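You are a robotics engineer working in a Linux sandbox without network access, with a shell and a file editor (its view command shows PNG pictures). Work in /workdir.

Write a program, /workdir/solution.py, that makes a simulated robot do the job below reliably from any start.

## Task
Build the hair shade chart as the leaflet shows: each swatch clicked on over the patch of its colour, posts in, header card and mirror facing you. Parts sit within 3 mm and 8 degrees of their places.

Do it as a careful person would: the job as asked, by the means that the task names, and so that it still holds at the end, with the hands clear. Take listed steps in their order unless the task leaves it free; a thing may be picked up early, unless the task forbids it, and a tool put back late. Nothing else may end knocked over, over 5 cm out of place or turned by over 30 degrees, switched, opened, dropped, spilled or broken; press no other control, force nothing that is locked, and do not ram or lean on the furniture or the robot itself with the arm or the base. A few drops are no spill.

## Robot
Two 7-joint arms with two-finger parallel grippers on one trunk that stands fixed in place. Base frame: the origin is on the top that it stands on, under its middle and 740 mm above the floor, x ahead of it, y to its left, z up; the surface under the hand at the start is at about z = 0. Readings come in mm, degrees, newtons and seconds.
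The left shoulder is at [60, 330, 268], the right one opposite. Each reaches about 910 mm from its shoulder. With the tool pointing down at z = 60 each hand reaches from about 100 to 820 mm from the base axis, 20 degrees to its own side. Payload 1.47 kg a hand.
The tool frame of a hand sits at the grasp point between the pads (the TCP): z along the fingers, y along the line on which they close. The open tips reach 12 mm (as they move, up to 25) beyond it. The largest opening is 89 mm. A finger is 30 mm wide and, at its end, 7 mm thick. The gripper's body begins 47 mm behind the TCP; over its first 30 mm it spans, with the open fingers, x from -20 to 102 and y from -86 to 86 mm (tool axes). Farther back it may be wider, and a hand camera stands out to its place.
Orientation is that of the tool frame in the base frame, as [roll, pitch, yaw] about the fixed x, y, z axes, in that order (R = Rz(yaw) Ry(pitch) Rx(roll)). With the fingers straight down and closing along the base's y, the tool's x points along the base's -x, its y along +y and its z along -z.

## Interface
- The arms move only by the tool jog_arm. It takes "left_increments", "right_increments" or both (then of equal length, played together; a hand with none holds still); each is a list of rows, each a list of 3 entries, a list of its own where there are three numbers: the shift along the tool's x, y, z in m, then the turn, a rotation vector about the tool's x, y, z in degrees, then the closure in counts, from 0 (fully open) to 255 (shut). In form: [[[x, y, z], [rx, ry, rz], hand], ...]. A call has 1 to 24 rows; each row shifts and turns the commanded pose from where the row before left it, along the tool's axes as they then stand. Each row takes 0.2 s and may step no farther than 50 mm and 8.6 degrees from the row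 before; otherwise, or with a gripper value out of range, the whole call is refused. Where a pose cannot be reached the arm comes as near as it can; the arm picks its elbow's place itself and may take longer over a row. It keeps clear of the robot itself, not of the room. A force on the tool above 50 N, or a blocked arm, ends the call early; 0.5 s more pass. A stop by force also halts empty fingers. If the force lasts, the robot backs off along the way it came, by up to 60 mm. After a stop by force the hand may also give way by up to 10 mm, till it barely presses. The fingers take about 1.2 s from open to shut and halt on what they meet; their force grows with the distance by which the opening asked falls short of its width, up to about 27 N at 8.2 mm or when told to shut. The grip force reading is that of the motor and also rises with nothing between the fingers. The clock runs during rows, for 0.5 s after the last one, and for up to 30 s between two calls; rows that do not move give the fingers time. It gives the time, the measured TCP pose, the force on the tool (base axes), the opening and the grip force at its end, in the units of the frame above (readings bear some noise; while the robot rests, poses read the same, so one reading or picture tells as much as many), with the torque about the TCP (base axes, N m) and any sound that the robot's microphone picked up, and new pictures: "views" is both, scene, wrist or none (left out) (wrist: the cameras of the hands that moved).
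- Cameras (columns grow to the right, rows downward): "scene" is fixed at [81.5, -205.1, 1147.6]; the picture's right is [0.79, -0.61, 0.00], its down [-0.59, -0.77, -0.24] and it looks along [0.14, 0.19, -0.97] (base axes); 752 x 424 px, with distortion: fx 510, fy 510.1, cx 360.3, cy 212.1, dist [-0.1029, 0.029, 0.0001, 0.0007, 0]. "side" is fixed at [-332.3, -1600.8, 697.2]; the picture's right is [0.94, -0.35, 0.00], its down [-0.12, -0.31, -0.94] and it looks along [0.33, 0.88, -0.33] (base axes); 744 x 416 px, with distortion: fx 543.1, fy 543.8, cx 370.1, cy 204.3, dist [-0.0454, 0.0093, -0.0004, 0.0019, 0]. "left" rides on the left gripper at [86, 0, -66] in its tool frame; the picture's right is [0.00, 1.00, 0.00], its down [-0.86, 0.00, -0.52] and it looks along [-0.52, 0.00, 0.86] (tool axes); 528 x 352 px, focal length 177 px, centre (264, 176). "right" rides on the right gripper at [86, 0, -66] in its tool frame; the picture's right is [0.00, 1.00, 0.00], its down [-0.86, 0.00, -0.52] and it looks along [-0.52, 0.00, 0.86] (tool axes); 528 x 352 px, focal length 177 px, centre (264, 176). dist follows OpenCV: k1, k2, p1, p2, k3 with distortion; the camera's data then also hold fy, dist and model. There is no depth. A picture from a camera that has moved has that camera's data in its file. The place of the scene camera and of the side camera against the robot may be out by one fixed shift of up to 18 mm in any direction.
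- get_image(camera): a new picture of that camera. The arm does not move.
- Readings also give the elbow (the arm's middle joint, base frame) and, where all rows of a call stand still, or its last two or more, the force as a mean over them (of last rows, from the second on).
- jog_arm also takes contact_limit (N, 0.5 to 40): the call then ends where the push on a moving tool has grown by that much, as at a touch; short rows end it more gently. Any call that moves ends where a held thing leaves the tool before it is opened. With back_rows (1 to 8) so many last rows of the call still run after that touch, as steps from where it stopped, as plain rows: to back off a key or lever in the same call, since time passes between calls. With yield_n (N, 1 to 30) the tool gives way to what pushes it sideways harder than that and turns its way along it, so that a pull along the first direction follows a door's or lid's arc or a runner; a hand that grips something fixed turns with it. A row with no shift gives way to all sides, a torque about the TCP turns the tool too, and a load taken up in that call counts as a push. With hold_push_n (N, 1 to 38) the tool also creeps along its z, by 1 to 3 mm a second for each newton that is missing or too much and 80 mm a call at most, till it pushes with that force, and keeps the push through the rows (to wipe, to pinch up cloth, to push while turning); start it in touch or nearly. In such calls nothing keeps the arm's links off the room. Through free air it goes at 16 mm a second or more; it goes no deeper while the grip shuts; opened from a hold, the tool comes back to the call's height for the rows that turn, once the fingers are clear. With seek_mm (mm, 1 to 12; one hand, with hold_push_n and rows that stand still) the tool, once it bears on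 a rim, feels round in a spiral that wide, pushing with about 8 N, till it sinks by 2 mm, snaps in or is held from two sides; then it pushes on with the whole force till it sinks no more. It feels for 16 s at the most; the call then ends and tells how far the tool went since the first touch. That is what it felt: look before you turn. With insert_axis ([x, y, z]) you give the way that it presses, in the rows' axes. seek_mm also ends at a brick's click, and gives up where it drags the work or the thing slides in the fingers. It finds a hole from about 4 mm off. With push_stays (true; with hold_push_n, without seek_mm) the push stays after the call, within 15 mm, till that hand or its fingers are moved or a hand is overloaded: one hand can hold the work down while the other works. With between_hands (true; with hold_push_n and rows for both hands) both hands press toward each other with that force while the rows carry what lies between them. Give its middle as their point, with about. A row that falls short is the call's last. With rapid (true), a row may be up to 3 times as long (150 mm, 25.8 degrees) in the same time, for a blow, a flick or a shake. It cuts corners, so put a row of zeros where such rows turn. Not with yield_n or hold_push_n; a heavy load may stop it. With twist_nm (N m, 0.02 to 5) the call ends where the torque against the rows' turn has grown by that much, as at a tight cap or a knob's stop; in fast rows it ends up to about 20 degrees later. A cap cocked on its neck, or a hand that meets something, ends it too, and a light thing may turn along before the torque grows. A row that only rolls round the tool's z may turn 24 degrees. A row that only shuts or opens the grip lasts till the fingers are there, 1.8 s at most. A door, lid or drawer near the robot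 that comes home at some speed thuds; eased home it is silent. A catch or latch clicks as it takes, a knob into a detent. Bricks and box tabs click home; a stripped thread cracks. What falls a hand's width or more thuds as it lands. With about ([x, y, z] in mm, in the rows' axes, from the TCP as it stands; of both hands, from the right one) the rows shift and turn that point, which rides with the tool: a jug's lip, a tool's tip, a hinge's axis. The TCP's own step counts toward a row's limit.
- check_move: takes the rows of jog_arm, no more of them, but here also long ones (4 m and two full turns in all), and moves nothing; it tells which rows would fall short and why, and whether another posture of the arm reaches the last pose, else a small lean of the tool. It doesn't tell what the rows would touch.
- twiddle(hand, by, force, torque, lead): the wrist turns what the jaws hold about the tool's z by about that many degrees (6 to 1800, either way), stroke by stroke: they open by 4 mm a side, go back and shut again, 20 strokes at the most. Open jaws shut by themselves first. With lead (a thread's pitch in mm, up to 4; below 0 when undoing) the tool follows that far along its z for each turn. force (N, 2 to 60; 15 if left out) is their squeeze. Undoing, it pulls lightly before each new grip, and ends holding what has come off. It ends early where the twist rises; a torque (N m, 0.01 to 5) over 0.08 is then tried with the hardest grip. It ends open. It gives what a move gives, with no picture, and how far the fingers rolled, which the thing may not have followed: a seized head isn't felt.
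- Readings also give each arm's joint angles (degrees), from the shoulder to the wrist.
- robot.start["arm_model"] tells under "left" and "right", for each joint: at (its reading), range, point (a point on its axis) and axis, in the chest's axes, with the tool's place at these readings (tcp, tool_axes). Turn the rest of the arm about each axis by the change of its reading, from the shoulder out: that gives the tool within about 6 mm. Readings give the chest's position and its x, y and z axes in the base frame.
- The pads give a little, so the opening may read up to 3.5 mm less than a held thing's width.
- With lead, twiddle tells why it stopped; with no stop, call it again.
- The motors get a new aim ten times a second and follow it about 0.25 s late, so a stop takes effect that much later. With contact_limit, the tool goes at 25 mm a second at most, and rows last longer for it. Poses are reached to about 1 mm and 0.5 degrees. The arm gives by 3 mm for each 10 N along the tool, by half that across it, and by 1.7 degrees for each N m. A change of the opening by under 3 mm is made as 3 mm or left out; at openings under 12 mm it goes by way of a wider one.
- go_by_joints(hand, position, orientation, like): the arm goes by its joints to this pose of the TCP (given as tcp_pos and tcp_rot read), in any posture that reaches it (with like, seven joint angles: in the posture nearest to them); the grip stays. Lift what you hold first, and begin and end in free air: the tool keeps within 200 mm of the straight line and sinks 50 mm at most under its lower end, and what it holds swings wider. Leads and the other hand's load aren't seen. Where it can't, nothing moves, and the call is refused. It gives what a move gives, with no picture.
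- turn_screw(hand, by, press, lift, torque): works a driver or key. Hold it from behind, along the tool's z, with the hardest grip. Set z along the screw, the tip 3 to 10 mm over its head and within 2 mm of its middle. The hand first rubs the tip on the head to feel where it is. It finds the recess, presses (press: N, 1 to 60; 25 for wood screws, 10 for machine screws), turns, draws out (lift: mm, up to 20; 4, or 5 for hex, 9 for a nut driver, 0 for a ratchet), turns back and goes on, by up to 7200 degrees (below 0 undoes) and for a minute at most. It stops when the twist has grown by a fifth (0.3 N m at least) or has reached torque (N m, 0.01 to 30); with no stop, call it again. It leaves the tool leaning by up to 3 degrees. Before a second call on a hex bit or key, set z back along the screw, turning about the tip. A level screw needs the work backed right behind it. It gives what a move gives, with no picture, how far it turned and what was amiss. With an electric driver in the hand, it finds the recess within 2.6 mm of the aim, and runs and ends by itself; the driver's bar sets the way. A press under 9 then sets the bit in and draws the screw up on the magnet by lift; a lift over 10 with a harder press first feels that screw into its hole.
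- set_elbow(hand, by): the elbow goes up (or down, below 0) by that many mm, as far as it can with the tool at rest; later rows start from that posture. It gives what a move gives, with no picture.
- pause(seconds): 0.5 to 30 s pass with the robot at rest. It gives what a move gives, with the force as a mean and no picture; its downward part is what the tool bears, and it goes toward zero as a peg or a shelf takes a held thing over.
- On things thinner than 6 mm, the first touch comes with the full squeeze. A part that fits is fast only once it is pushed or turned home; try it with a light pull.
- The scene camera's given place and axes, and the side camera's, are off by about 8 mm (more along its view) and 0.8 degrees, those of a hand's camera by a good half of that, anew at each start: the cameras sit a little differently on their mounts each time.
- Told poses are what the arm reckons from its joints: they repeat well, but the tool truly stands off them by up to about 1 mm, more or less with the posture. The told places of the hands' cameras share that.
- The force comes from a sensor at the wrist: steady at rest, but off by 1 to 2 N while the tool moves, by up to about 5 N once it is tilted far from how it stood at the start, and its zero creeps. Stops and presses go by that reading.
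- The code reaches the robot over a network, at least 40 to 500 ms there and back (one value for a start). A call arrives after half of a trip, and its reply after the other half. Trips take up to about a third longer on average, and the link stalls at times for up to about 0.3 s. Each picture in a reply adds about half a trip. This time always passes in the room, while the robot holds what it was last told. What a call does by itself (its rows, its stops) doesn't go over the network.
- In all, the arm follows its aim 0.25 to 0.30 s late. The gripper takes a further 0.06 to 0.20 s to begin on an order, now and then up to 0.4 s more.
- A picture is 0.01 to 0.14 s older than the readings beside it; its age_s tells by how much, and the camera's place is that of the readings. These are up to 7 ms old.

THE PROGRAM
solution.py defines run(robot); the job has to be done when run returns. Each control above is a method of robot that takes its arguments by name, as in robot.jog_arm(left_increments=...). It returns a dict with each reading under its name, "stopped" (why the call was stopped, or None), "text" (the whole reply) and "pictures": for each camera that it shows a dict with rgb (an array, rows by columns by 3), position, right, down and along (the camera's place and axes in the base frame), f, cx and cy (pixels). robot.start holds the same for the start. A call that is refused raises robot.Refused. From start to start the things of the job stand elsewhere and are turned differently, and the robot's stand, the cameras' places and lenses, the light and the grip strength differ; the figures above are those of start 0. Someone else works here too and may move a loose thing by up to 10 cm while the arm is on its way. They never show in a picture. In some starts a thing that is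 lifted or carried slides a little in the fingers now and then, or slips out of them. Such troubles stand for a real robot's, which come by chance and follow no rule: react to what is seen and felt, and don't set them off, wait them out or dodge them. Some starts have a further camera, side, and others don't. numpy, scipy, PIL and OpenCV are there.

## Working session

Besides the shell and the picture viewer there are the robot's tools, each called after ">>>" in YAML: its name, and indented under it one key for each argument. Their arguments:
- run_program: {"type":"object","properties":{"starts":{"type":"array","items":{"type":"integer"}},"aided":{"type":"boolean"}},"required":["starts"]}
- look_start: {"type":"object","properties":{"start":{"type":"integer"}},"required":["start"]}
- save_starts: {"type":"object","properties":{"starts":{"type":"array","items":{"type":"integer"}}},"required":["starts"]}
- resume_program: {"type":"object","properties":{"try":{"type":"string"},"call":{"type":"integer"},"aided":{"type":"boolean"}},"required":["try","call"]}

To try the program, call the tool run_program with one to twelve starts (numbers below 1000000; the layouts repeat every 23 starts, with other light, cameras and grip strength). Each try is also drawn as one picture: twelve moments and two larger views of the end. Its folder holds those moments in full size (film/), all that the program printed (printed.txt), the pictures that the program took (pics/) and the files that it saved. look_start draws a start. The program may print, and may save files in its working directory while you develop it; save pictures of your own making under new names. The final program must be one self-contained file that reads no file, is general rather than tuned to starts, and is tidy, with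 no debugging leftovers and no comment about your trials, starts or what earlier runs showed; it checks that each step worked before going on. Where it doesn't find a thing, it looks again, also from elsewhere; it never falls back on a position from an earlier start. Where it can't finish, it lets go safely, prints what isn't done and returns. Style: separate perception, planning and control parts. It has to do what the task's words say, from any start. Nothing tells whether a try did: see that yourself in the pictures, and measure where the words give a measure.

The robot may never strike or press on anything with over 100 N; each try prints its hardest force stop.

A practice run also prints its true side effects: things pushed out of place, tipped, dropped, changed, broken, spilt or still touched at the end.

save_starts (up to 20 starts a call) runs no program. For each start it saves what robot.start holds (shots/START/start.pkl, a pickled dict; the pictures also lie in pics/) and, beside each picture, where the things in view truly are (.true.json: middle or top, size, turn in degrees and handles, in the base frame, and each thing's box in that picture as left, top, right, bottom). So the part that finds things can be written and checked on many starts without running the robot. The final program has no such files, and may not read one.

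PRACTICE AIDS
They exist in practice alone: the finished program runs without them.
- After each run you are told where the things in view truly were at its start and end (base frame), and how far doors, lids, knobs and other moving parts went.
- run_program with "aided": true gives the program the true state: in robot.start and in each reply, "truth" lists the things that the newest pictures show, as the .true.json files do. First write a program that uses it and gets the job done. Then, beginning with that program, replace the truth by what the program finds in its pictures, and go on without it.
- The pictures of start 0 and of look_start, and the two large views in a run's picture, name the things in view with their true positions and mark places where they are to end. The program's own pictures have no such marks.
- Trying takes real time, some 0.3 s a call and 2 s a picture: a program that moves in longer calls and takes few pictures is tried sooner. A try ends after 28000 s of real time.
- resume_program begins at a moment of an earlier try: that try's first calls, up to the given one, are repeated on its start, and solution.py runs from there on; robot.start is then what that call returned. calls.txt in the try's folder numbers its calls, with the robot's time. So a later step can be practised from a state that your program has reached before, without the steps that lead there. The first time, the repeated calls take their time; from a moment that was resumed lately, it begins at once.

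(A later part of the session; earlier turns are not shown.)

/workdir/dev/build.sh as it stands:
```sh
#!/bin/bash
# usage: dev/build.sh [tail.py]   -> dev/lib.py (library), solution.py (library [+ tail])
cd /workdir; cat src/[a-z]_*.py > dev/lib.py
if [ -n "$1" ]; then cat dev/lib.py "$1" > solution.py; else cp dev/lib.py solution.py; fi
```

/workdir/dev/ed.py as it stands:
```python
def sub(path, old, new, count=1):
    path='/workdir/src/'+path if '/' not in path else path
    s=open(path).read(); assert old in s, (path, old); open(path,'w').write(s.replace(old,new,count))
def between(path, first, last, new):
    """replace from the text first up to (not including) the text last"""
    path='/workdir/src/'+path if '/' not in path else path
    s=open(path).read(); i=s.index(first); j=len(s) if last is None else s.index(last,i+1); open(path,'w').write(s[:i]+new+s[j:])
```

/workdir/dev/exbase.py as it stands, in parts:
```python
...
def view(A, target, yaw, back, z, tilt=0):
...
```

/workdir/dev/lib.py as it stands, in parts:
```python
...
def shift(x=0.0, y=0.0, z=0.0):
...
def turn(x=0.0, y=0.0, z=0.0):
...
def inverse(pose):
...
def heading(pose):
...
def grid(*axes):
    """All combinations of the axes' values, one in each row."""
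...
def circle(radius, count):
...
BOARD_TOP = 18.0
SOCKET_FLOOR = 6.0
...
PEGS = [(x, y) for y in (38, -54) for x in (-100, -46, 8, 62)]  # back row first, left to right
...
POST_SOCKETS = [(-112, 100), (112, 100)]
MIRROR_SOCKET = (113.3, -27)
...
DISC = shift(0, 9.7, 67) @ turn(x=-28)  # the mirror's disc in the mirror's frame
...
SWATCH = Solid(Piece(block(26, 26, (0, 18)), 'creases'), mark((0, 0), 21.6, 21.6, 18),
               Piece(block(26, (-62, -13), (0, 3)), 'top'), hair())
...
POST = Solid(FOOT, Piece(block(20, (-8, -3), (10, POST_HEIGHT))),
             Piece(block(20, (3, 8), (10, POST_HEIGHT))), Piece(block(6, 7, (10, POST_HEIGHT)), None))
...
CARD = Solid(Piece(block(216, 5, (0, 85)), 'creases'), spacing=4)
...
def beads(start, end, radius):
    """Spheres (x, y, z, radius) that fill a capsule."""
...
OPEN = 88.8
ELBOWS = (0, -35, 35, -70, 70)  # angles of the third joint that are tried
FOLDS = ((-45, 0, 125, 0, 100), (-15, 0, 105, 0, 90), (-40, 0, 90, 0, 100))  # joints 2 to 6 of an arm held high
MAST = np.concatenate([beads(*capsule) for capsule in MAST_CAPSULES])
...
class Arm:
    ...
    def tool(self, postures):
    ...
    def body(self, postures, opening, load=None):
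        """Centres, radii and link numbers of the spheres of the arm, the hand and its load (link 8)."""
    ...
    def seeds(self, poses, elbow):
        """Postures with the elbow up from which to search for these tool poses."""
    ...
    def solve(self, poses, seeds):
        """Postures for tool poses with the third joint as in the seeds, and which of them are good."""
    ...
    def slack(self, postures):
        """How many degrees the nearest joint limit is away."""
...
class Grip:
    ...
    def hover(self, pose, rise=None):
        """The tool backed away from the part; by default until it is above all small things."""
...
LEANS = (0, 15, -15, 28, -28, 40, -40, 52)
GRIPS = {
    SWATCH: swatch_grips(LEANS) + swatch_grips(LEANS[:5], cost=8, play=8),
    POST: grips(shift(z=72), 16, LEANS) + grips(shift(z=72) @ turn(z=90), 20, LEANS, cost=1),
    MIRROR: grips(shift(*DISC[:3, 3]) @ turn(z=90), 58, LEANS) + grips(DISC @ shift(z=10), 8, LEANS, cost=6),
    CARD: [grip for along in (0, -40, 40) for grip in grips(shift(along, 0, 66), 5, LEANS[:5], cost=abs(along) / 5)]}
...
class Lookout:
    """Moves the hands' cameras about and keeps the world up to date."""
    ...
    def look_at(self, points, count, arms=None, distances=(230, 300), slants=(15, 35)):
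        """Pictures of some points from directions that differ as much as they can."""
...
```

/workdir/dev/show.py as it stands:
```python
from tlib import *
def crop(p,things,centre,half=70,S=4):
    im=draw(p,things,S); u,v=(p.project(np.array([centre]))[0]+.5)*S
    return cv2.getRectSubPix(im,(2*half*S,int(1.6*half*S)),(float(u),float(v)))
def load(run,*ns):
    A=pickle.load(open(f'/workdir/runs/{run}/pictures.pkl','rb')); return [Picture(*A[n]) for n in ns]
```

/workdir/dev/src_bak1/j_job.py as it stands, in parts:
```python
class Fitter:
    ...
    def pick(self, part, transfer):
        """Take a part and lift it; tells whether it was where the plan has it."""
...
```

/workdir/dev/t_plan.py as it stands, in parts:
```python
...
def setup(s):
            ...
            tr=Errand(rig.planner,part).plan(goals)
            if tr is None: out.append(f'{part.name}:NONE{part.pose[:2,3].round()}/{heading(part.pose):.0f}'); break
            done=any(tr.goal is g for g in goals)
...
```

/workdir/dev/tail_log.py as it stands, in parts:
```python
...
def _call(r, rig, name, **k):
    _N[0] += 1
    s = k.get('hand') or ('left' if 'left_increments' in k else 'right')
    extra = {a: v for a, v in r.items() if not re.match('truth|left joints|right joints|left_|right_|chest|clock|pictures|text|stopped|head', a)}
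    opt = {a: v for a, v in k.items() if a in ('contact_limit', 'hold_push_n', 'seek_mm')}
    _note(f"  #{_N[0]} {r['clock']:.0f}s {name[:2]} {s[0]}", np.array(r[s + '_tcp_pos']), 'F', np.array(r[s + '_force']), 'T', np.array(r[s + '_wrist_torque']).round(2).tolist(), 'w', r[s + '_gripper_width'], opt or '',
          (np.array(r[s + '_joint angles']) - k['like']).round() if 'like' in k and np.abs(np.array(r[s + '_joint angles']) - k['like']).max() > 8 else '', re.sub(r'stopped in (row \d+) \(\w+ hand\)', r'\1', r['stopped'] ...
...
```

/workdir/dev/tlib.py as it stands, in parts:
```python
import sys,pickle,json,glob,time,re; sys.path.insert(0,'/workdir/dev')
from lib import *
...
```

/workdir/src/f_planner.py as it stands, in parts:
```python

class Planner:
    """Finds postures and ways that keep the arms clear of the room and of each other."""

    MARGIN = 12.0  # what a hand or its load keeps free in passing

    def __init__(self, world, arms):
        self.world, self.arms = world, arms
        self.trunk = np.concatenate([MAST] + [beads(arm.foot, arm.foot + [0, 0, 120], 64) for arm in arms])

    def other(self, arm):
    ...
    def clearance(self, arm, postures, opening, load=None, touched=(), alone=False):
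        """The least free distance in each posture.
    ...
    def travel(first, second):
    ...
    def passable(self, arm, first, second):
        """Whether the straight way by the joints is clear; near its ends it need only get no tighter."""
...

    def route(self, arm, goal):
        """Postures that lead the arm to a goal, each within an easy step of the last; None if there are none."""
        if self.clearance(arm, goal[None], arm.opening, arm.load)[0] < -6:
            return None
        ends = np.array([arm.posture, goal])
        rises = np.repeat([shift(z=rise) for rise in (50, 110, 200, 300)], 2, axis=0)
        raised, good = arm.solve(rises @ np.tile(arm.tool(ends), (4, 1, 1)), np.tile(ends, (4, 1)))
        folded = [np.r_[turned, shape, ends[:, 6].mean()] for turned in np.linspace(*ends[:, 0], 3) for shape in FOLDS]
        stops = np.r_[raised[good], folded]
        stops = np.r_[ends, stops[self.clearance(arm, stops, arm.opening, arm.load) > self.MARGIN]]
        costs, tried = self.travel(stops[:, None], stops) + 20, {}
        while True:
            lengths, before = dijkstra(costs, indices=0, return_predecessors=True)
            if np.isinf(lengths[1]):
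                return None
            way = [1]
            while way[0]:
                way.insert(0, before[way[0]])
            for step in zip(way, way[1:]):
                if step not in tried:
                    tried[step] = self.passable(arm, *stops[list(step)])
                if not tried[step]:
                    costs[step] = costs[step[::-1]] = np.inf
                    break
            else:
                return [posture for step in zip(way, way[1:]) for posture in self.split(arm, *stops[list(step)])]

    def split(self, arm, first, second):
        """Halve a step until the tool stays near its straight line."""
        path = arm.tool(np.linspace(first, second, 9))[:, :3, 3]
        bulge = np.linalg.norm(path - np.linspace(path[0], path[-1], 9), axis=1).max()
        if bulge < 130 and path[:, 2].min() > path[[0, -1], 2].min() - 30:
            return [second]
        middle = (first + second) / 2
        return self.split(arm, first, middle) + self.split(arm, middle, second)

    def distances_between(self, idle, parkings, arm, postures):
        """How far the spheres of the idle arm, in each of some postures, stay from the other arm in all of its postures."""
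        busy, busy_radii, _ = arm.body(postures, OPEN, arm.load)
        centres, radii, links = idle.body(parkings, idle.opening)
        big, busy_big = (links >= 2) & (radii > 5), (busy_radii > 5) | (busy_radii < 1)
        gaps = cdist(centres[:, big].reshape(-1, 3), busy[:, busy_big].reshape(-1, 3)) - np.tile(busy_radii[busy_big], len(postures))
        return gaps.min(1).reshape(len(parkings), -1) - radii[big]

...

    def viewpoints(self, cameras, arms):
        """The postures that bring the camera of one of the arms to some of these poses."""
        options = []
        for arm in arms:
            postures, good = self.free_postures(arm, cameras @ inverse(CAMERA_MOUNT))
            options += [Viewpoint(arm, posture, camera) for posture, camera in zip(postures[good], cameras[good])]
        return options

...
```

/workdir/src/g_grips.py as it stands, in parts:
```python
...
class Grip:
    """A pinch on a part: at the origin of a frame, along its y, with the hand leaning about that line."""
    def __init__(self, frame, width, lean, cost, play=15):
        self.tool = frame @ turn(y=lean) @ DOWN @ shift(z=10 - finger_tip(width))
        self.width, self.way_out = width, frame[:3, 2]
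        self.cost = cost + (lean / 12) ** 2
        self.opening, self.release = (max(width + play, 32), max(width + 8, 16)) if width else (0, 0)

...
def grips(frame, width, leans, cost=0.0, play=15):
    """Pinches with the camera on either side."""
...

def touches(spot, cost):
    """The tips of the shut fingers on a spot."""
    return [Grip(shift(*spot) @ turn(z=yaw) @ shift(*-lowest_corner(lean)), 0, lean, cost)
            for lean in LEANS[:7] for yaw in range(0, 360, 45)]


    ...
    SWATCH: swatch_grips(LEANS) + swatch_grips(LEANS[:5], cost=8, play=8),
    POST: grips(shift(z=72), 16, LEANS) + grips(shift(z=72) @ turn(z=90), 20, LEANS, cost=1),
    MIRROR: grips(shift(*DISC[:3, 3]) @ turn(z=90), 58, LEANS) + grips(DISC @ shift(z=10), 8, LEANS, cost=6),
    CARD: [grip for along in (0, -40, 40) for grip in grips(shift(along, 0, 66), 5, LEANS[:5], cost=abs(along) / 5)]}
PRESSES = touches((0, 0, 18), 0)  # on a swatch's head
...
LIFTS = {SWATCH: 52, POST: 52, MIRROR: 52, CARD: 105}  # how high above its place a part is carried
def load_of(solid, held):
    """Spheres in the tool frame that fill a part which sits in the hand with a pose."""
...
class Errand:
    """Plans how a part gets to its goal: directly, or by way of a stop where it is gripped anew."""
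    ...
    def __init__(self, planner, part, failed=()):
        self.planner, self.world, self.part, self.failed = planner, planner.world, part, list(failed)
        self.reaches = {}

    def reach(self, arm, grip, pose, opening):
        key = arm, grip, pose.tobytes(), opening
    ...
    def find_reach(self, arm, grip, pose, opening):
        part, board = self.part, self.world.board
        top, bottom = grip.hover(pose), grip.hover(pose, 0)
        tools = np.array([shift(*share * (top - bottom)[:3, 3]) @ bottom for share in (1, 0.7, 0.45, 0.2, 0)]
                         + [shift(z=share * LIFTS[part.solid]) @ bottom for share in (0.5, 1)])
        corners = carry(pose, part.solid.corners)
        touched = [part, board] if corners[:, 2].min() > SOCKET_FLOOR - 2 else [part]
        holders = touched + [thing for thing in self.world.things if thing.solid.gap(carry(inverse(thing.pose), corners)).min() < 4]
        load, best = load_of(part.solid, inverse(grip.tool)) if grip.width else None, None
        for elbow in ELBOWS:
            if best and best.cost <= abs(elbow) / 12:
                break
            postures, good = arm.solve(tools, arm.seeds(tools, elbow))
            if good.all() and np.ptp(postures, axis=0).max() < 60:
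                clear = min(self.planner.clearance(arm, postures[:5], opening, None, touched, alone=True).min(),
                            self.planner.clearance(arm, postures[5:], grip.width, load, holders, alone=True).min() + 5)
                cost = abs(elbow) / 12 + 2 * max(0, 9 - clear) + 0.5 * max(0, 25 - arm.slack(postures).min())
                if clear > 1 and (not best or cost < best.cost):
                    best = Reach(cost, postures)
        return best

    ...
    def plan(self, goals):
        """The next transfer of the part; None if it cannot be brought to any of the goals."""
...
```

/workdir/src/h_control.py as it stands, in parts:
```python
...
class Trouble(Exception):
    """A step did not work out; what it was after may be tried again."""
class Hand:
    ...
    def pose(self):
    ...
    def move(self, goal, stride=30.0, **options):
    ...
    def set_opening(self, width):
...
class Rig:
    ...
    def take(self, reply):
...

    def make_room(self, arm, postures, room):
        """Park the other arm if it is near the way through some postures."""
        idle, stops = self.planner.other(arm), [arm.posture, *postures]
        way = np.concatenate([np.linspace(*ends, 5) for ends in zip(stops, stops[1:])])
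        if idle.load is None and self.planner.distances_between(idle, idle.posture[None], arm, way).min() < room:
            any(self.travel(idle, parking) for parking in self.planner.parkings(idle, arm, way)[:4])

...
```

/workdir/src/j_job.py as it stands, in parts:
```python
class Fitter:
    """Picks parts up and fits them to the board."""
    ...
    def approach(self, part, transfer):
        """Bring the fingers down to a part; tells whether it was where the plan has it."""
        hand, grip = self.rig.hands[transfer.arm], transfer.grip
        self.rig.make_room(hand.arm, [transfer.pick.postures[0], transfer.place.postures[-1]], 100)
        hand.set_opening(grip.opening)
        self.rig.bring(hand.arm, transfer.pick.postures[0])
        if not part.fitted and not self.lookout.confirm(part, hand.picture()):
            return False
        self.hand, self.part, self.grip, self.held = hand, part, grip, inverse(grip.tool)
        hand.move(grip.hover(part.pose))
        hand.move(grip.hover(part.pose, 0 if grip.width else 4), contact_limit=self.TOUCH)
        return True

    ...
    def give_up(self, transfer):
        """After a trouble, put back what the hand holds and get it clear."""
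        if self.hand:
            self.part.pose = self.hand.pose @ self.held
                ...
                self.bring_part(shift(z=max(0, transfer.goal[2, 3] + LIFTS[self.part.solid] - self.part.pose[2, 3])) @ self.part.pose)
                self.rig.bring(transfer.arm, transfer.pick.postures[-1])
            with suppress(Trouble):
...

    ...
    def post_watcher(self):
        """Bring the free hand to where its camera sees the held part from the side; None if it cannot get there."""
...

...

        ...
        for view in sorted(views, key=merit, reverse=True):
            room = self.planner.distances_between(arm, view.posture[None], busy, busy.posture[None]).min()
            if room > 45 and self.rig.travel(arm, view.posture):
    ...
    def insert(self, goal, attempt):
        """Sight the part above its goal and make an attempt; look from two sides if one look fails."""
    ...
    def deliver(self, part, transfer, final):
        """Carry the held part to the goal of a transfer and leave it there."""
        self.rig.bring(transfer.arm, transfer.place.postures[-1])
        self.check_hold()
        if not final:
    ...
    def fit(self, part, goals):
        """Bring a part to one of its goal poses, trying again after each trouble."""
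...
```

```bash
cd /workdir/dev && cat > /tmp/e2.py <<'EOF'
import sys; sys.path.insert(0,'/workdir/dev')
from ed import *
sub('f_planner.py', '''        self.trunk = np.concatenate([MAST] + [beads(arm.foot, arm.foot + [0, 0, 120], 64) for arm in arms])
''', '''        self.trunk = np.concatenate([MAST] + [beads(arm.foot + [12, 0, low], arm.foot + [12, 0, high], radius)
                                              for arm in arms for low, high, radius in ((0, 70, 64), (110, 200, 53))])
''')
between('f_planner.py', '    def distances_between(', '    def viewpoints(', '''    def room(self, arm, postures, others):
        """How far the spheres of the other arm, in each of its postures, stay from an arm in all of its own."""
        centres, radii, _ = arm.body(np.asarray(postures), OPEN, arm.load)
        other_centres, other_radii, links = self.other(arm).body(np.asarray(others), OPEN)
        big, other_big = radii > 6, (links >= 2) & (other_radii > 6)
        gaps = cdist(other_centres[:, other_big].reshape(-1, 3), centres[:, big].reshape(-1, 3)) - np.tile(radii[big], len(postures))
        return gaps.min(1).reshape(len(others), -1) - other_radii[other_big]

    def parkings(self, arm):
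        """Postures in which an arm can wait, held high."""
        parkings = np.array([np.r_[turned, shape, 0] for turned in range(-150, 151, 20) for shape in FOLDS])
        return parkings[self.clearance(arm, parkings, OPEN, arm.load, alone=True) > self.MARGIN]

    def best_parkings(self, idle, postures):
        """Parkings that leave the other arm room in some postures and on its way through them, the best one first."""
        arm, parkings = self.other(idle), self.parkings(idle)
        at_work = self.room(arm, postures, parkings).min(1).clip(max=60)
        on_way = self.room(arm, way_through([arm.posture, *postures]), parkings).clip(max=220)
        crowding = 30 * np.log(np.exp(-on_way / 30).mean(1))
        return parkings[np.argsort(0.2 * self.travel(parkings, idle.posture) + crowding - 5 * at_work)]

''')
sub('f_planner.py', '''class Planner:''', '''def way_through(postures):
    return np.concatenate([np.linspace(*ends, 4) for ends in zip(postures, postures[1:])])


class Planner:''')
sub('g_grips.py', '''        self.reaches = {}
''', '''        self.reaches = {}
        self.parkings = {arm: planner.parkings(planner.other(arm)) for arm in planner.arms}
''')
sub('g_grips.py', '''                            self.planner.clearance(arm, postures[5:], grip.width, load, holders, alone=True).min() + 5)
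''', '''                            self.planner.clearance(arm, postures[5:], grip.width, load, holders, alone=True).min() + 5,
                            self.planner.room(arm, postures[::2], self.parkings[arm]).min(1).max() - 30)
''')
between('h_control.py', '    def make_room(', None, '''    def park(self, idle, postures):
        """Take an arm out of the way of the other one's postures."""
        for parking in self.planner.best_parkings(idle, postures)[:4]:
            if self.planner.travel(parking, idle.posture) < 8 or self.travel(idle, parking):
                return

    def bring(self, arm, *postures, room=60):
        """Bring an arm to the first of some postures, with room around all of them."""
        idle = self.planner.other(arm)
        if self.planner.room(arm, way_through([arm.posture, *postures]), [idle.posture]).min() < room:
            self.park(idle, postures)
        if not self.travel(arm, postures[0]):
            self.park(arm, [idle.posture])
            self.park(idle, postures)
            if not self.travel(arm, postures[0]):
                raise Trouble(f'there is no clear way for the {arm.side} arm')
''')
sub('j_job.py', '''        self.rig.make_room(hand.arm, [transfer.pick.postures[0], transfer.place.postures[-1]], 100)
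        hand.set_opening(grip.opening)
        self.rig.bring(hand.arm, transfer.pick.postures[0])
''', '''        hand.set_opening(grip.opening)
        self.rig.bring(hand.arm, *transfer.pick.postures[::2], room=100)
''')
sub('j_job.py', '''self.planner.distances_between(arm, view.posture[None], busy, busy.posture[None]).min()''', '''self.planner.room(busy, [busy.posture], [view.posture]).min()''')
sub('j_job.py', '''        self.rig.bring(transfer.arm, transfer.place.postures[-1])
''', '''        self.rig.bring(transfer.arm, *transfer.place.postures[::-2])
''')
sub('j_job.py', '''self.rig.bring(transfer.arm, transfer.pick.postures[-1])''', '''self.rig.bring(transfer.arm, *transfer.pick.postures[::-2])''')
EOF
python /tmp/e2.py && cd .. && dev/build.sh && cat > dev/t_moves.py <<'EOF'
"""all motions of a job on the kinematic fake: counts refusals of the planner"""
from t_plan import *
import random
for s in map(int,sys.argv[1:]) if sys.argv[1:] else range(23):
    f,w,rig=setup(s); b=w.board.pose; t=time.time(); look=Lookout(rig,w); fit=Fitter(rig,w,look); random.seed(s)
    for h in rig.hands.values(): h.move(shift(z=max(0,330-h.pose[2,3]))@h.pose)
    by=lambda n:[t for t in w.things if t.name==n]
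    jobs=[(by(n)[0],[b@shift(*p,BOARD_TOP)]) for n,p in zip(names,PEGS) if by(n)]
    jobs+=[(t,[b@shift(*p,SOCKET_FLOOR)@turn(z=a) for a in (0,180)]) for t,p in zip(by('post'),POST_SOCKETS)]
    jobs+=[(by('card')[0],[b@shift(0,100,41.5)]),(by('mirror')[0],[b@shift(*MIRROR_SOCKET,SOCKET_FLOOR)])]
    out=[]; moves=0
    def put(arm,q): rig.take(f.put(arm.side,q)); rig.hands[arm].aim=rig.hands[arm].pose
    def width(arm,x): f.d=dict(f.d); f.d[arm.side+'_gripper_width']=x; rig.take(f.d)
    for part,goals in jobs:
        for leg in range(3):
            if random.random()<.15:
                n=len(look.look_at(part.pose[:3,3]*[1,1,0]+grid((-70,0,70),(-70,0,70),[10]),3,distances=(280,350)))
                if n<3: out.append(f'{part.name}:LOOK{n}')
            tr=Errand(rig.planner,part).plan(goals)
            if tr is None: out.append(f'{part.name}:NONE{part.pose[:2,3].round()}/{heading(part.pose):.0f}'); break
            done=any(tr.goal is g for g in goals); arm=tr.arm; n0=f.n
            try:
                step='pick'; width(arm,tr.grip.opening); rig.bring(arm,*tr.pick.postures[::2],room=100)
                if rig.planner.room(arm,tr.pick.postures,[rig.planner.other(arm).posture]).min()<28: out.append(f'{part.name}:TIGHTPICK')
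                if tr.grip.width:
                    put(arm,tr.pick.postures[-1]); width(arm,tr.grip.width); w.things.remove(part); arm.load=load_of(part.solid,inverse(tr.grip.tool))
                    step='place'; rig.bring(arm,*tr.place.postures[::-2])
                    if rig.planner.room(arm,tr.place.postures,[rig.planner.other(arm).posture]).min()<28: out.append(f'{part.name}:TIGHTPLACE')
                    moves+=f.n-n0
                    if done and (part.solid is CARD or random.random()<.2):
                        fit.hand,fit.part=rig.hands[arm],part; part.pose=shift(z=LIFTS[part.solid])@tr.goal
                        width(rig.planner.other(arm),OPEN)
                        if not fit.post_watcher(): out.append(f'{part.name}:NOWATCH')
            except Trouble as e: out.append(f'{part.name}:TROUBLE-{step}')
            if part not in w.things: w.things.append(part)
            arm.load=None; put(arm,tr.place.postures[0]); width(arm,tr.grip.release)
            if tr.cost>14 or not done or leg: out.append(f'{part.name}{"" if done else ">"}:{"" if tr.grip.width else "DRAG"}{arm.side[0]}{tr.cost:.0f}')
            part.pose=tr.goal
            if done: break
        part.pose=goals[0]
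    print(s,moves,' '.join(out),f'{time.time()-t:.0f}s',flush=True)
EOF
(python dev/t_moves.py 0 1 2 3 4 5 6 7 8 9 10 > /tmp/a.txt 2>&1 &  python dev/t_moves.py 11 12 13 14 15 16 17 18 19 20 21 22 > /tmp/b.txt 2>&1; wait); cat /tmp/a.txt /tmp/b.txt
```

```text
0 51 red:r17 7s
1 51  8s
2 46 gold:TROUBLE-pick purple:TROUBLE-pick 11s
Traceback (most recent call last):
  File "/workdir/dev/t_moves.py", line 6, in <module>
    for h in rig.hands.values(): h.move(shift(z=max(0,330-h.pose[2,3]))@h.pose)
                                 ~~~~~~^^^^^^^^^^^^^^^^^^^^^^^^^^^^^^^^^^^^^^^^
  File "/workdir/dev/lib.py", line 1250, in move
    raise Trouble(f'the {self.side} hand was stopped')
lib.Trouble: the right hand was stopped
11 56 brown>:DRAGl17 brown:l19 43s
12 57 black>:l3 black:l7 brown>:l12 brown:TROUBLE-pick brown:r3 silver>:DRAGl21 silver:l7 20s
13 39 post:NONE[ 164. -337.]/-141 7s
14 47  7s
15 60 silver>:DRAGl5 silver:l2 11s
16 54  6s
17 53 purple>:DRAGl11 purple:l8 14s
18 56 mirror:r15 6s
19 54  7s
20 51 purple>:DRAGl5 purple:l13 red:TROUBLE-pick pink>:DRAGl10 pink:TROUBLE-place pink:l6 20s
21 52  8s
22 52  9s
```

```bash
cd /workdir && sed -i 's/h.move(shift(z=max/h.feel(shift(z=max/' dev/t_moves.py && python - <<'EOF'
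s=open('/workdir/dev/t_moves.py').read()
s=s.replace("""except Trouble as e: out.append(f'{part.name}:TROUBLE-{step}')""","""except Trouble as e:
                P=rig.planner; goal=tr.pick.postures[0] if step=='pick' else tr.place.postures[-1]
                out.append(f'\\n  {part.name}:TROUBLE-{step} {e} at {arm.posture.round()} goal {goal.round()} {arm.tool(goal[None])[0,:3,3].round()} other {P.other(arm).posture.round()} clear {P.clearance(arm,np.linspace(arm.posture,goal,9),arm.opening,arm.load).round()} alone {P.clearance(arm,goal[None],arm.opening,arm.load,alone=True)}\\n')""")
open('/workdir/dev/t_moves.py','w').write(s)
EOF
(python dev/t_moves.py 2 3 4 5 6 7 > /tmp/a.txt 2>&1 &  python dev/t_moves.py 8 9 10 12 20 > /tmp/b.txt 2>&1; wait); cat /tmp/a.txt /tmp/b.txt
```

```text
2 46 
  gold:TROUBLE-pick there is no clear way for the left arm at [ 30. -15.   0. 105.   0.  90.   0.] goal [ 85.  11.   0. 123.  40.  42. -96.] [  38. -194.  144.] other [-10. -40.   0.  90.   0. 100.   0.] clear [150. 150. 150. 150. 134.  58. -16. -63. -27.] alone [21.74]
 
  purple:TROUBLE-pick there is no clear way for the right arm at [-10. -40.   0.  90.   0. 100.   0.] goal [75. 41.  0. 72.  0. 67. 11.] [234. 300. 147.] other [ 70. -40.   0.  90.   0. 100.   0.] clear [ 19.  -1.   9.  47.  82. 127. 100.  66.  32.] alone [32.01]
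 11s
3 52 brown>:DRAGl15 brown:l7 pink:r19 14s
4 54 black>:DRAGr3 black:r1 red:r19 12s
5 66 red>:l8 red:l3 orange>:l10 orange:r7 21s
6 57 silver>:DRAGr21 silver:r3 13s
7 57 gold>:DRAGr5 gold:r1 
  pink:TROUBLE-pick there is no clear way for the right arm at [ 10. -45.   0. 125.   0. 100.   0.] goal [ -2.   6.   0. 129.   6.  30. -17.] [ 575. -342.  147.] other [ 70. -45.   0. 125.   0. 100.   0.] clear [123. 134. 145.  97.  58.  17.   6.  -7.   4.] alone [4.29]
 16s
8 61 pink>:l3 pink:l1 9s
9 53 red>:DRAGr3 red:r3 13s
10 52 silver>:DRAGr1 silver:r2 orange>:DRAGl7 orange:l2 15s
12 57 black>:l3 black:l7 brown>:l12 
  brown:TROUBLE-pick there is no clear way for the right arm at [150. -40.   0.  90.   0. 100.   0.] goal [77. 57.  0. 48. -9. 63. 37.] [260. 397. 147.] other [ 70. -40.   0.  90.   0. 100.   0.] clear [ 36.  18. -45. -31.  14.   4. -68. -13.  57.] alone [56.76]
 brown:r3 silver>:DRAGl21 silver:l7 22s
20 51 purple>:DRAGl5 purple:l13 
  red:TROUBLE-pick there is no clear way for the right arm at [150. -40.   0.  90.   0. 100.   0.] goal [  87.   12.    0.  117.    0.   52. -112.] [ 82. 173. 147.] other [ 90. -40.   0.  90.   0. 100.   0.] clear [122.  56. -22. -59. -41.  -0.  20.  11.  24.] alone [24.39]
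 pink>:DRAGl10 
  pink:TROUBLE-place there is no clear way for the left arm at [ 58.  17.  35. 131. -21.  21.  10.] goal [ 77.   1.   0. 140. -24.  38.  97.] [188. -70. 101.] other [150. -40.   0.  90.   0. 100.   0.] clear [12.  4. 14. 34. 27. 31. 35. 35. 38.] alone [38.]
 pink:l6 22s
```

```bash
cd /workdir && cat > /tmp/t13.py <<'EOF'
import sys; sys.path.insert(0,'/workdir/dev')
from t_plan import *
f,w,rig=setup(13); P=rig.planner
part=[t for t in w.things if t.name=='post' and t.pose[0,3]<200][0]
w.things=[t for t in w.things if t.solid is not SWATCH]
E=Errand(P,part); pose=part.pose
for arm in P.arms:
  for gi,grip in enumerate(GRIPS[POST]):
    top,bottom=grip.hover(pose),grip.hover(pose,0)
    tools=np.array([shift(*share*(top-bottom)[:3,3])@bottom for share in (1,.7,.45,.2,0)]+[shift(z=s*52)@bottom for s in (.5,1)])
    best=None
    for elbow in ELBOWS:
        q,good=arm.solve(tools,arm.seeds(tools,elbow))
        if good.all() and np.ptp(q,axis=0).max()<60:
            c=(P.clearance(arm,q[:5],grip.opening,None,[part],alone=True).min(),P.clearance(arm,q[5:],grip.width,load_of(POST,inverse(grip.tool)),[part],alone=True).min()+5,P.room(arm,q[::2],E.parkings[arm]).min(1).max()-30)
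            if best is None or min(c)>min(best[1]): best=elbow,c
    if best and min(best[1])>-22: print(arm.side,gi,LEANS[gi%8],best[0],np.round(best[1]),bottom[:3,2])
print(E.parkings[P.arms[0]][:,:2].tolist())
EOF
python /tmp/t13.py
```

```text
left 0 0 35 [-20. -14.  31.] [-0. -0. -1.]
left 2 -15 0 [-6.  4. 61.] [-0.2  -0.16 -0.97]
left 4 -28 -35 [-6.  9. 83.] [-0.36 -0.3  -0.88]
left 6 -40 -35 [ -6.  10. 104.] [-0.5  -0.4  -0.77]
left 8 0 70 [-19. -14.  31.] [ 0.  0. -1.]
left 11 28 -35 [-18.  -9.  45.] [-0.36 -0.3  -0.88]
left 13 40 -35 [-6.  6. 59.] [-0.5  -0.4  -0.77]
left 15 52 0 [-5. 13. 81.] [-0.61 -0.5  -0.62]
left 16 0 35 [-16.  -9.  14.] [ 0. -0. -1.]
left 24 0 0 [-18. -12.  29.] [-0.  0. -1.]
right 6 -40 0 [ -6.  10. 409.] [-0.5  -0.4  -0.77]
right 13 40 35 [ -6.   6. 392.] [-0.5  -0.4  -0.77]
right 21 40 -35 [ -7.   7. 415.] [-0.4   0.5  -0.77]
right 30 -40 0 [ -7.   9. 397.] [-0.4   0.5  -0.77]
[[-150, -45], [-150, -40], [-30, -45], [-30, -40], [-10, -45], [-10, -15], [-10, -40], [10, -45], [10, -15], [10, -40], [30, -45], [30, -15], [30, -40], [50, -15], [50, -40], [70, -15], [90, -15], [90, -40], [110, -40], [130, -45], [130, -40], [150, -45], [150, -15], [150, -40]]
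```

```bash
cd /workdir/dev && cat > /tmp/e3.py <<'EOF'
import sys; sys.path.insert(0,'/workdir/dev')
from ed import *
sub('g_grips.py', '''(max(width + play, 32), max(width + 8, 16)) if width else (0, 0)''', '''(width + play, max(width + 8, 16)) if width else (0, 0)''')
sub('g_grips.py', '''def touches(spot, cost):''', '''def post_grips(yaw, width, cost):
    """The column is held by the middle of the fingers or, where room is scarce, by their leading halves."""
    frame = shift(z=72) @ turn(z=yaw)
    return grips(frame, width, LEANS, cost) + [Grip(frame @ turn(z=side) @ shift(9 * np.sign(lean), 0, 8), width, lean, cost + 5, 10)
                                               for side in (0, 180) for lean in LEANS[1:]]


def touches(spot, cost):''')
sub('g_grips.py', '''    POST: grips(shift(z=72), 16, LEANS) + grips(shift(z=72) @ turn(z=90), 20, LEANS, cost=1),''', '''    POST: post_grips(0, 16, cost=0) + post_grips(90, 20, cost=1),''')
sub('g_grips.py', '''grips(DISC @ shift(z=10), 8, LEANS, cost=6)''', '''grips(DISC @ shift(z=10), 8, LEANS, cost=6, play=24)''')
sub('g_grips.py', '''5, LEANS[:5], cost=abs(along) / 5)]}''', '''5, LEANS[:5], abs(along) / 5, play=27)]}''')
between('f_planner.py', '    def route(self, arm, goal):', '    def split(', '''    def route(self, arm, goal):
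        """Postures that lead the arm to a goal, each within an easy step of the last; None if there are none."""
        if self.clearance(arm, goal[None], arm.opening, arm.load)[0] < -6:
            return None
        ends = np.array([arm.posture, goal])
        offsets = [(0, 0, rise) for rise in (50, 110, 200, 300)] + [(x, y, 60) for x, y in circle(60, 6)]
        beside, good = arm.solve(np.array([shift(*offset) @ tool for offset in offsets for tool in arm.tool(ends)]),
                                 np.tile(ends, (len(offsets), 1)))
        folded = [np.r_[turned, shape, ends[:, 6].mean()] for turned in np.linspace(*ends[:, 0], 3) for shape in FOLDS]
        stops = np.r_[beside[good], folded]
        scattered = self.chance.normal(stops[self.chance.integers(len(stops), size=80)], (30, 20, 25, 20, 20, 20, 20))
        way = self.shortest_way(arm, ends, stops) or self.shortest_way(arm, ends, np.r_[stops, scattered[arm.slack(scattered) > 12]])
        return way and [posture for step in zip(way, way[1:]) for posture in self.split(arm, *step)]

    def shortest_way(self, arm, ends, stops):
        """A list of postures from one end to the other by way of some of the stops; None if none is found."""
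        stops = np.r_[ends, stops[self.clearance(arm, stops, arm.opening, arm.load) > self.MARGIN]]
        costs, tried = self.travel(stops[:, None], stops) + 20, {}
        while len(tried) < 200:
            lengths, before = dijkstra(costs, indices=0, return_predecessors=True)
            if np.isinf(lengths[1]):
                break
            way = [1]
            while way[0]:
                way.insert(0, before[way[0]])
            for step in zip(way, way[1:]):
                if step not in tried:
                    tried[step] = self.passable(arm, *stops[list(step)])
                if not tried[step]:
                    costs[step] = costs[step[::-1]] = np.inf
                    break
                costs[step] /= 2
            else:
                return list(stops[way])
        return None

''')
sub('f_planner.py', '''        self.world, self.arms = world, arms
''', '''        self.world, self.arms, self.chance = world, arms, np.random.default_rng(0)
''')
EOF
python /tmp/e3.py && cd .. && dev/build.sh && (python dev/t_moves.py 2 7 13 > /tmp/a.txt 2>&1 &  python dev/t_moves.py 12 20 > /tmp/b.txt 2>&1; wait); cat /tmp/a.txt /tmp/b.txt
```

```text
2 61 
  purple:TROUBLE-pick there is no clear way for the right arm at [150. -15.   0. 105.   0.  90.   0.] goal [75. 41.  0. 72.  0. 67. 11.] [234. 300. 147.] other [110. -40.   0.  90.   0. 100.   0.] clear [ 42. -20. -66. -55.  -8.   6. -70. -53.  32.] alone [32.01]
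 29s
7 67 gold>:DRAGr5 gold:r1 15s
13 44 post:l21 8s
12 71 black>:l3 black:l7 brown>:l12 brown:r3 silver>:DRAGl21 silver:l7 24s
20 68 purple>:DRAGl5 purple:l13 pink>:DRAGl10 pink:l6 24s
```

```bash
cd /workdir/dev && cat > /tmp/e4.py <<'EOF'
import sys; sys.path.insert(0,'/workdir/dev')
from ed import *
sub('f_planner.py', 'range(-150, 151, 20)', 'range(-150, 91, 20)')
between('f_planner.py', '        costs, tried = self.travel(stops', '    def split(', '''        costs, tried = self.travel(stops[:, None], stops) + 20, set()
        while len(tried) < 200:
            lengths, before = dijkstra(costs, indices=0, return_predecessors=True)
            if np.isinf(lengths[1]):
                break
            way = [1]
            while way[0]:
                way.insert(0, before[way[0]])
            for step in zip(way, way[1:]):
                if step not in tried:
                    tried.add(step)
                    if not self.passable(arm, *stops[list(step)]):
                        costs[step] = costs[step[::-1]] = np.inf
                        break
            else:
                return list(stops[way])
        return None

''')
EOF
python /tmp/e4.py && cd .. && dev/build.sh && (python dev/t_moves.py 0 1 2 3 4 5 6 7 8 9 10 > /tmp/a.txt 2>&1 &  python dev/t_moves.py 11 12 13 14 15 16 17 18 19 20 21 22 > /tmp/b.txt 2>&1; wait); cat /tmp/a.txt /tmp/b.txt
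```

```text
0 49 red:r17 9s
1 51  37s
2 62 gold>:DRAGr21 
  gold:TROUBLE-pick there is no clear way for the left arm at [ 10. -15.   0. 105.   0.  90.   0.] goal [ 70.  13.  35. 116. -20.  65. -36.] [  -3. -125.  147.] other [136. -13.   0. 149. -18.  82. -19.] clear [151. 151. 150. 150. 143.  94.  40.   4. -67.] alone [18.12]
 gold:l9 80s
3 50 brown>:DRAGl15 brown:l7 pink:r19 16s
4 52 black>:DRAGr3 black:r1 red:r19 12s
5 69 red>:l8 red:l3 orange>:l10 orange:r7 pink:l18 19s
6 56 silver>:DRAGr21 silver:r3 14s
7 61 gold>:DRAGr5 gold:r1 16s
8 57 pink>:l3 pink:l1 10s
9 51 red>:DRAGr3 red:r3 17s
10 52 silver>:DRAGr1 silver:r2 orange>:DRAGl7 orange:l2 14s
11 57 brown>:DRAGl17 brown:l19 50s
12 66 black>:l3 black:l7 brown>:l12 brown:r3 silver>:DRAGl21 silver:l7 32s
13 45 post:l21 10s
14 47  7s
15 57 silver>:DRAGl5 silver:l2 11s
16 53  7s
17 52 purple>:DRAGl11 purple:l8 15s
18 52 mirror:r15 7s
19 53  8s
20 69 purple>:DRAGl5 purple:l13 pink>:DRAGl10 pink:l6 60s
21 51  37s
22 54  14s
```

```bash
cd /workdir && sed -n 236,262p runs/019_start13/log.txt | cut -c1-200; echo; sed -n 655,722p runs/019_start13/log.txt | grep -v REFUSED | cut -c1-170
```

```text
  #176 368s jo l [321.5 460.1  31.4] F [-1.   0.4 -0.7] T [-0.06, -0.1, 0.02] w 41.1 {'contact_limit': 5.0}   
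  #177 369s jo l [321.4 460.1  31.3] F [-0.7  0.5 -0.4] T [-0.07, -0.07, 0.02] w 26.0    
  #178 371s jo l [321.5 459.8  83.6] F [-0.7  0.5 -0.7] T [-0.05, -0.07, 0.02] w 26.0    
  #179 373s go l [286.7 135.3 101.5] F [-0.4  0.6 -0.8] T [-0.07, -0.03, 0.02] w 26.0    
  #180 picture 46 left [387.5 137.8 144.1]
   board offset [ 0.5 -0.4 -0.2 -0.   0.1  0. ]
   in hand 1 [-0.1 -0.2  0.   0.   0.   0.2] 0.94 
  #181 374s jo l [287.2 135.9  79.3] F [-0.4  0.2 -0.4] T [-0.03, -0.04, 0.02] w 0.0 {'contact_limit': 5.0}  row 2: the held thing left the tool; the commanded pose is now the mea 
TROUBLE the swatch for patch 6 slipped out
TROUBLE the swatch for patch 6 slipped out
TROUBLE the swatch for patch 6 slipped out
  #182 376s jo l [287.4 135.9  79.1] F [-0.6  0.3 -0.5] T [-0.02, -0.04, 0.01] w 34.1    
  #183 377s jo l [287.2 136.3 147. ] F [-0.7  0.3 -0.4] T [-0.02, -0.07, 0.01] w 34.1    
SEARCH ['swatch for patch 6']
  #184 379s jo l [287.3 136.3 146.7] F [-0.5  0.4 -0.7] T [-0.04, -0.03, 0.02] w 88.9    
  #185 380s go l [332.2 163.3 210.5] F [-1.1  0.6 -0.7] T [-0.08, -0.12, 0.06] w 88.9    
  #186 picture 47 left [422.  218.  240.5]
  #187 383s go l [282.5  79.1 210.7] F [ 0.7  0.4 -0.5] T [0.01, 0.1, 0.04] w 88.9    
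  #188 picture 48 left [284.5 -25.  240.4]
  #189 386s go l [296.2 127.7 217.6] F [-0.6  0.8 -0.4] T [-0.1, -0.08, -0.01] w 88.9    
  #190 picture 49 left [220.  170.8 282.2]
parts []
  #191 389s jo r [ 447.3 -261.1  395.3] F [-0.5  0.   0.4] T [0.0, -0.08, -0.01] w 88.9    
  #192 393s go r [ 419.2 -150.2  335.9] F [-1.  -0.5  0.1] T [0.08, -0.16, -0.04] w 88.9    
  #193 picture 50 right [ 350.4 -150.8  416. ]
  #194 398s go l [315.5 390.4 336.2] F [ 0.1  0.6 -0.3] T [-0.05, 0.02, -0.01] w 88.9    
  #195 picture 51 left [348.7 450.8 421.1]

   board offset [-0.2  0.4 -0.2 -0.  -0.   0. ]
   in hand 1 [-0.7 -0.5 -0.  -0.   0.   0.1] 0.37 
  #444 838s jo r [320.1 -23.3 136.8] F [-0.3  0.   0.6] T [0.0, -0.05, -0.01] w 57.7    
  #445 841s go l [318.  103.1 290.3] F [-2.3  1.6 -0.7] T [-0.22, -0.23, 0.26] w 88.9    
  #446 842s go l [318.5 103.  239.8] F [-2.4  1.8 -1. ] T [-0.24, -0.23, 0.28] w 88.9    
  #447 picture 114 right [234.7 -23.8 199.1]
  #448 picture 115 left [317.7 211.1 223.1]
   board offset [-0.1  0.7 -0.2 -0.  -0.  -0. ]
   board offset [ 0.2 -0.3 -0.2  0.   0.  -0.2]
   in hand 2 [-0.9 -0.4 -0.3 -0.5  0.9  1. ] 0.62 
  #449 845s jo r [317.8 -23.1 100. ] F [-0.4  0.   0.3] T [0.0, -0.06, -0.01] w 57.7 {'contact_limit': 5.0}   
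  #450 847s jo r [319.6 -22.7  94.3] F [1.3 0.6 0.9] T [0.03, -0.18, 0.0] w 57.7 {'contact_limit': 9}  row 6: the force on the tool changed by as much as was asked; the c
  #451 848s jo r [316.4 -24.5  99.8] F [-0.2  0.1  0.2] T [0.0, -0.04, -0.01] w 57.7 {'contact_limit': 5.0}   
  #452 850s jo r [317.5 -24.4  95.6] F [-0.3  0.3  0.4] T [-0.03, -0.04, -0.02] w 57.7 {'contact_limit': 9}  row 5: the force on the tool changed by as much as was asked;
  #453 850s jo r [319.1 -23.7 100.4] F [-0.3  0.1  0.5] T [0.0, -0.06, -0.01] w 57.7 {'contact_limit': 5.0}   
  #454 852s jo r [319.6 -23.5  94.2] F [-0.4 -0.3  1.8] T [-0.03, -0.04, 0.0] w 57.7 {'contact_limit': 9}  row 6: the force on the tool changed by as much as was asked; t
  #455 853s jo r [317.3 -21.1 101. ] F [-0.4  0.1  0.2] T [0.0, -0.05, -0.01] w 57.7 {'contact_limit': 5.0}   
  #456 855s jo r [318.  -21.4  94.3] F [0.  0.4 1.5] T [0.01, -0.04, -0.01] w 57.7 {'contact_limit': 9}  row 6: the force on the tool changed by as much as was asked; the
  #457 856s jo r [315.5 -22.8 100.1] F [-0.4  0.1  0.1] T [-0.01, -0.07, -0.02] w 57.7 {'contact_limit': 5.0}   
  #458 857s jo r [316.4 -22.5  94.2] F [-0.5 -0.4  1.7] T [0.04, -0.02, 0.01] w 57.7 {'contact_limit': 9}  row 5: the force on the tool changed by as much as was asked; t
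  #459 858s jo r [317.6 -23.8 135.8] F [-0.3  0.4  0.3] T [-0.05, -0.05, -0.02] w 57.7    
  #460 picture 116 right [231.1 -25.8 196.6]
  #461 picture 117 left [317.7 211.1 223.3]
   board offset [-0.4  1.  -0.2 -0.  -0.  -0. ]
   board offset [ 0.1 -0.3 -0.2  0.   0.  -0.1]
   in hand 2 [ 2.6  0.5 -2.3 -0.5  5.2  1.2] 0.57 
  #462 861s jo r [319.3 -24.4  98.7] F [-0.4  0.3  0.4] T [-0.03, -0.06, -0.01] w 57.7 {'contact_limit': 5.0}   
  #463 863s jo r [320.9 -24.   94. ] F [0.1 0.6 1.4] T [-0.04, -0.01, -0.02] w 57.7 {'contact_limit': 9}  row 5: the force on the tool changed by as much as was asked; th
  #464 864s jo r [318.8 -26.   98.2] F [-0.3  0.1  0.5] T [0.01, -0.03, -0.02] w 57.7 {'contact_limit': 5.0}   
  #465 865s jo r [320.  -25.9  93.8] F [0.7 0.  1.6] T [-0.01, -0.1, -0.01] w 57.7 {'contact_limit': 9}  row 4: the force on the tool changed by as much as was asked; the
  #466 866s jo r [320.5 -24.3  98.9] F [0.  0.  0.3] T [0.0, -0.02, -0.02] w 57.7 {'contact_limit': 5.0}   
  #467 868s jo r [321.1 -24.2  93.9] F [-0.1  0.2  1.8] T [-0.04, -0.08, -0.01] w 57.7 {'contact_limit': 9}  row 4: the force on the tool changed by as much as was asked;
  #468 869s jo r [319.6 -22.8  98.1] F [-0.4  0.1  0.6] T [-0.01, -0.04, -0.01] w 57.7 {'contact_limit': 5.0}   
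  #469 870s jo r [320.9 -22.1  94.2] F [-0.1  0.4  1.2] T [-0.04, -0.06, -0.01] w 57.7 {'contact_limit': 9}  row 5: the force on the tool changed by as much as was asked;
  #470 871s jo r [317.9 -24.9  98.5] F [0.  0.4 0.4] T [-0.04, 0.0, -0.02] w 57.7 {'contact_limit': 5.0}   
  #471 873s jo r [318.7 -24.5  94.2] F [-0.4  0.4  1.8] T [-0.09, 0.01, 0.0] w 57.7 {'contact_limit': 9}  row 4: the force on the tool changed by as much as was asked; th
  #472 874s jo r [318.8 -24.8 134.3] F [-0.1  0.3  0.6] T [-0.03, -0.01, -0.02] w 57.7    
  #473 picture 118 right [228.4 -26.9 188.6]
  #474 picture 119 left [317.7 211.1 223.3]
   board offset [-0.2  0.5 -0.2 -0.  -0.  -0. ]
   board offset [ 0.1 -0.3 -0.2  0.   0.  -0.1]
   in hand 2 [-0.6 -0.8 -0.5  0.4 10.6 -0. ] 0.57 
  #475 876s jo r [315.3 -23.5 100. ] F [-0.1  0.7  0.7] T [-0.08, 0.02, -0.02] w 57.7 {'contact_limit': 5.0}   
  #476 878s jo r [316.4 -23.3  94.2] F [2.2 0.2 1.9] T [-0.09, -0.11, 0.0] w 57.7 {'contact_limit': 9}  row 5: the force on the tool changed by as much as was asked; the 
  #477 879s jo r [314.5 -24.4  99.6] F [0.  0.8 0.6] T [-0.1, 0.02, -0.03] w 57.7 {'contact_limit': 5.0}   
  #478 881s jo r [316.1 -23.6  94.4] F [2.2 0.1 1.8] T [-0.08, -0.11, -0.01] w 57.7 {'contact_limit': 9}  row 5: the force on the tool changed by as much as was asked; th
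  #479 882s jo r [315.7 -23.4  99.4] F [0.2 0.5 0.6] T [-0.05, 0.04, -0.03] w 57.7 {'contact_limit': 5.0}   
  #480 883s jo r [317.3 -23.   93.8] F [2.  0.3 1. ] T [-0.08, -0.1, -0.01] w 57.7 {'contact_limit': 9}  row 5: the force on the tool changed by as much as was asked; the
  #481 884s jo r [314.8 -21.6 100.4] F [-0.1  0.4  0.6] T [-0.05, 0.01, -0.03] w 57.7 {'contact_limit': 5.0}   
  #482 886s jo r [315.2 -21.5  95.7] F [0.6 0.7 0.5] T [-0.09, 0.11, -0.03] w 57.7 {'contact_limit': 9}  row 5: the force on the tool changed by as much as was asked; the
  #483 887s jo r [314.1 -23.2  99.9] F [0.2 0.4 0.5] T [-0.04, 0.05, -0.03] w 57.7 {'contact_limit': 5.0}   
  #484 888s jo r [314.7 -22.   94.8] F [0.3 0.9 0.6] T [-0.12, 0.06, -0.03] w 57.7 {'contact_limit': 9}  row 5: the force on the tool changed by as much as was asked; the
TROUBLE the mirror did not go into its place
  #485 889s jo r [313.8 -23.1 135.9] F [0.2 0.5 0.2] T [-0.06, 0.04, -0.02] w 57.7    
  #486 892s go l [286.4 369.8 402.2] F [-0.5  0.6 -1. ] T [-0.05, -0.07, 0.01] w 88.9    
  #487 894s go r [ 530.3 -272.7  130.9] F [-0.4  0.4  0.3] T [-0.05, -0.07, -0.01] w 57.2    
  #488 898s jo r [ 530.6 -272.9   78.8] F [0.1 0.3 1.8] T [-0.04, -0.06, -0.02] w 57.2 {'contact_limit': 3}  row 2: the force on the tool changed by as much as was asked;
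  #489 899s jo r [ 530.8 -273.5   78.2] F [0.2 0.4 1.1] T [-0.05, -0.01, -0.02] w 66.0    
  #490 901s jo r [ 528.4 -285.8  142.3] F [-0.2  0.4  0.7] T [-0.05, -0.03, 0.0] w 66.0    
SEARCH ['mirror']
  #491 902s jo r [ 528.6 -285.6  142.3] F [-0.1  0.5  0.9] T [-0.07, -0.02, 0.0] w 88.9    
  #492 903s go r [ 504.5 -203.9  210.5] F [-0.4  0.4  0.7] T [-0.01, -0.06, -0.02] w 88.9    
  #493 picture 120 right [ 453.3 -115.8  236. ]
  #494 906s go r [ 517.1 -252.6  217.6] F [-0.3  0.2  0.7] T [-0.03, -0.05, -0.02] w 88.9    
  #495 picture 121 right [ 603.5 -253.1  277. ]
  #496 909s go r [ 504.8 -301.4  210.5] F [0.2 1.2 2. ] T [-0.21, 0.08, -0.02] w 88.9    
  #497 picture 122 right [ 452.8 -390.2  236.5]
parts [('mirror', '[ 541.5 -256.7    0. ] h150.2 t0.0')]
```

```bash
cd /workdir && grep -n "mirror" runs/019_start13/log.txt | cut -c1-160 | head -5 | cut -c1-160;  sed -n 643,657p runs/019_start13/log.txt | grep -v REFUSED | cut -c1-150; grep "^parts" runs/019_start13/log.txt | head -1 | grep -o "'mirror[^)]*"; cd dev && python - <<'EOF'
from show import *
P=load('019_start13',112,113,114,115,117,119)
ims=[]
for p,c,h in zip(P,[(531,-269,60),(316,-23,90),(316,-23,90),(316,-23,90),(316,-23,90),(316,-23,90)],[70]*6):
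    ims.append(crop(p,[],c,h,3))
cv2.imwrite('/workdir/v/a.png',np.vstack([np.hstack(ims[:3]),np.hstack(ims[3:])]))
EOF
```

```text
46:parts [('mirror', '[ 531.7 -263.7    0. ] h170.6 t0.0'), ('swatch', '[121.5 173.6   0. ] h-73.5 t0.0'), ('swatch', '[156.4  15.7   0. ] h-148.9 t0.0'), ('pos
643:PLAN mirror [ 531.9 -263.8    0. ] h171.1 t0.0 right grip 0  cost 1.2 = g0.0 p0.0 q0.0 -> [310.1 -23.3   6. ] h-89.9 t0.0
707:TROUBLE the mirror did not go into its place
714:SEARCH ['mirror']
722:parts [('mirror', '[ 541.5 -256.7    0. ] h150.2 t0.0')]
PLAN mirror [ 531.9 -263.8    0. ] h171.1 t0.0 right grip 0  cost 1.2 = g0.0 p0.0 q0.0 -> [310.1 -23.3   6. ] h-89.9 t0.0
  #434 821s go l [280.1 202.4 629.7] F [-1.1  1.8 -0.8] T [-0.24, -0.18, -0.06] w 88.9    
  #435 823s jo r [ 212.2 -364.3  210.1] F [-0.8 -0.3  0.7] T [0.02, -0.15, -0.04] w 72.8    
  #436 826s go r [ 530.  -274.   143.5] F [-0.6 -0.2  0.9] T [0.04, -0.08, 0.0] w 72.8    
  #437 picture 112 right [ 543.2 -190.4  205.4]
     fit [-0.1  0.3  0.   0.   0.  -0.2] 0.9
  #438 827s jo r [ 530.  -273.9  143.5] F [-0.5 -0.1  0.8] T [0.02, -0.07, 0.0] w 72.8    
  #439 831s jo r [ 530.1 -273.4   78.5] F [-0.6  0.   1.2] T [0.0, -0.08, -0.01] w 72.8 {'contact_limit': 5.0}   
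  #440 833s jo r [ 530.2 -273.5   78.7] F [-0.5  0.1  1.1] T [0.0, -0.06, 0.0] w 57.7    
  #441 835s jo r [ 530.5 -273.8  131. ] F [-0.4 -0.4  0.3] T [0.06, -0.06, -0.02] w 57.7    
  #442 837s go r [319.  -23.1 137. ] F [-0.4 -0.1  0.3] T [0.01, -0.07, -0.01] w 57.7    
  #443 picture 113 right [233.9 -23.8 199. ]
   board offset [-0.2  0.4 -0.2 -0.  -0.   0. ]
   in hand 1 [-0.7 -0.5 -0.  -0.   0.   0.1] 0.37 
  #444 838s jo r [320.1 -23.3 136.8] F [-0.3  0.   0.6] T [0.0, -0.05, -0.01] w 57.7    
'mirror', '[ 531.7 -263.7    0. ] h170.6 t0.0'
```

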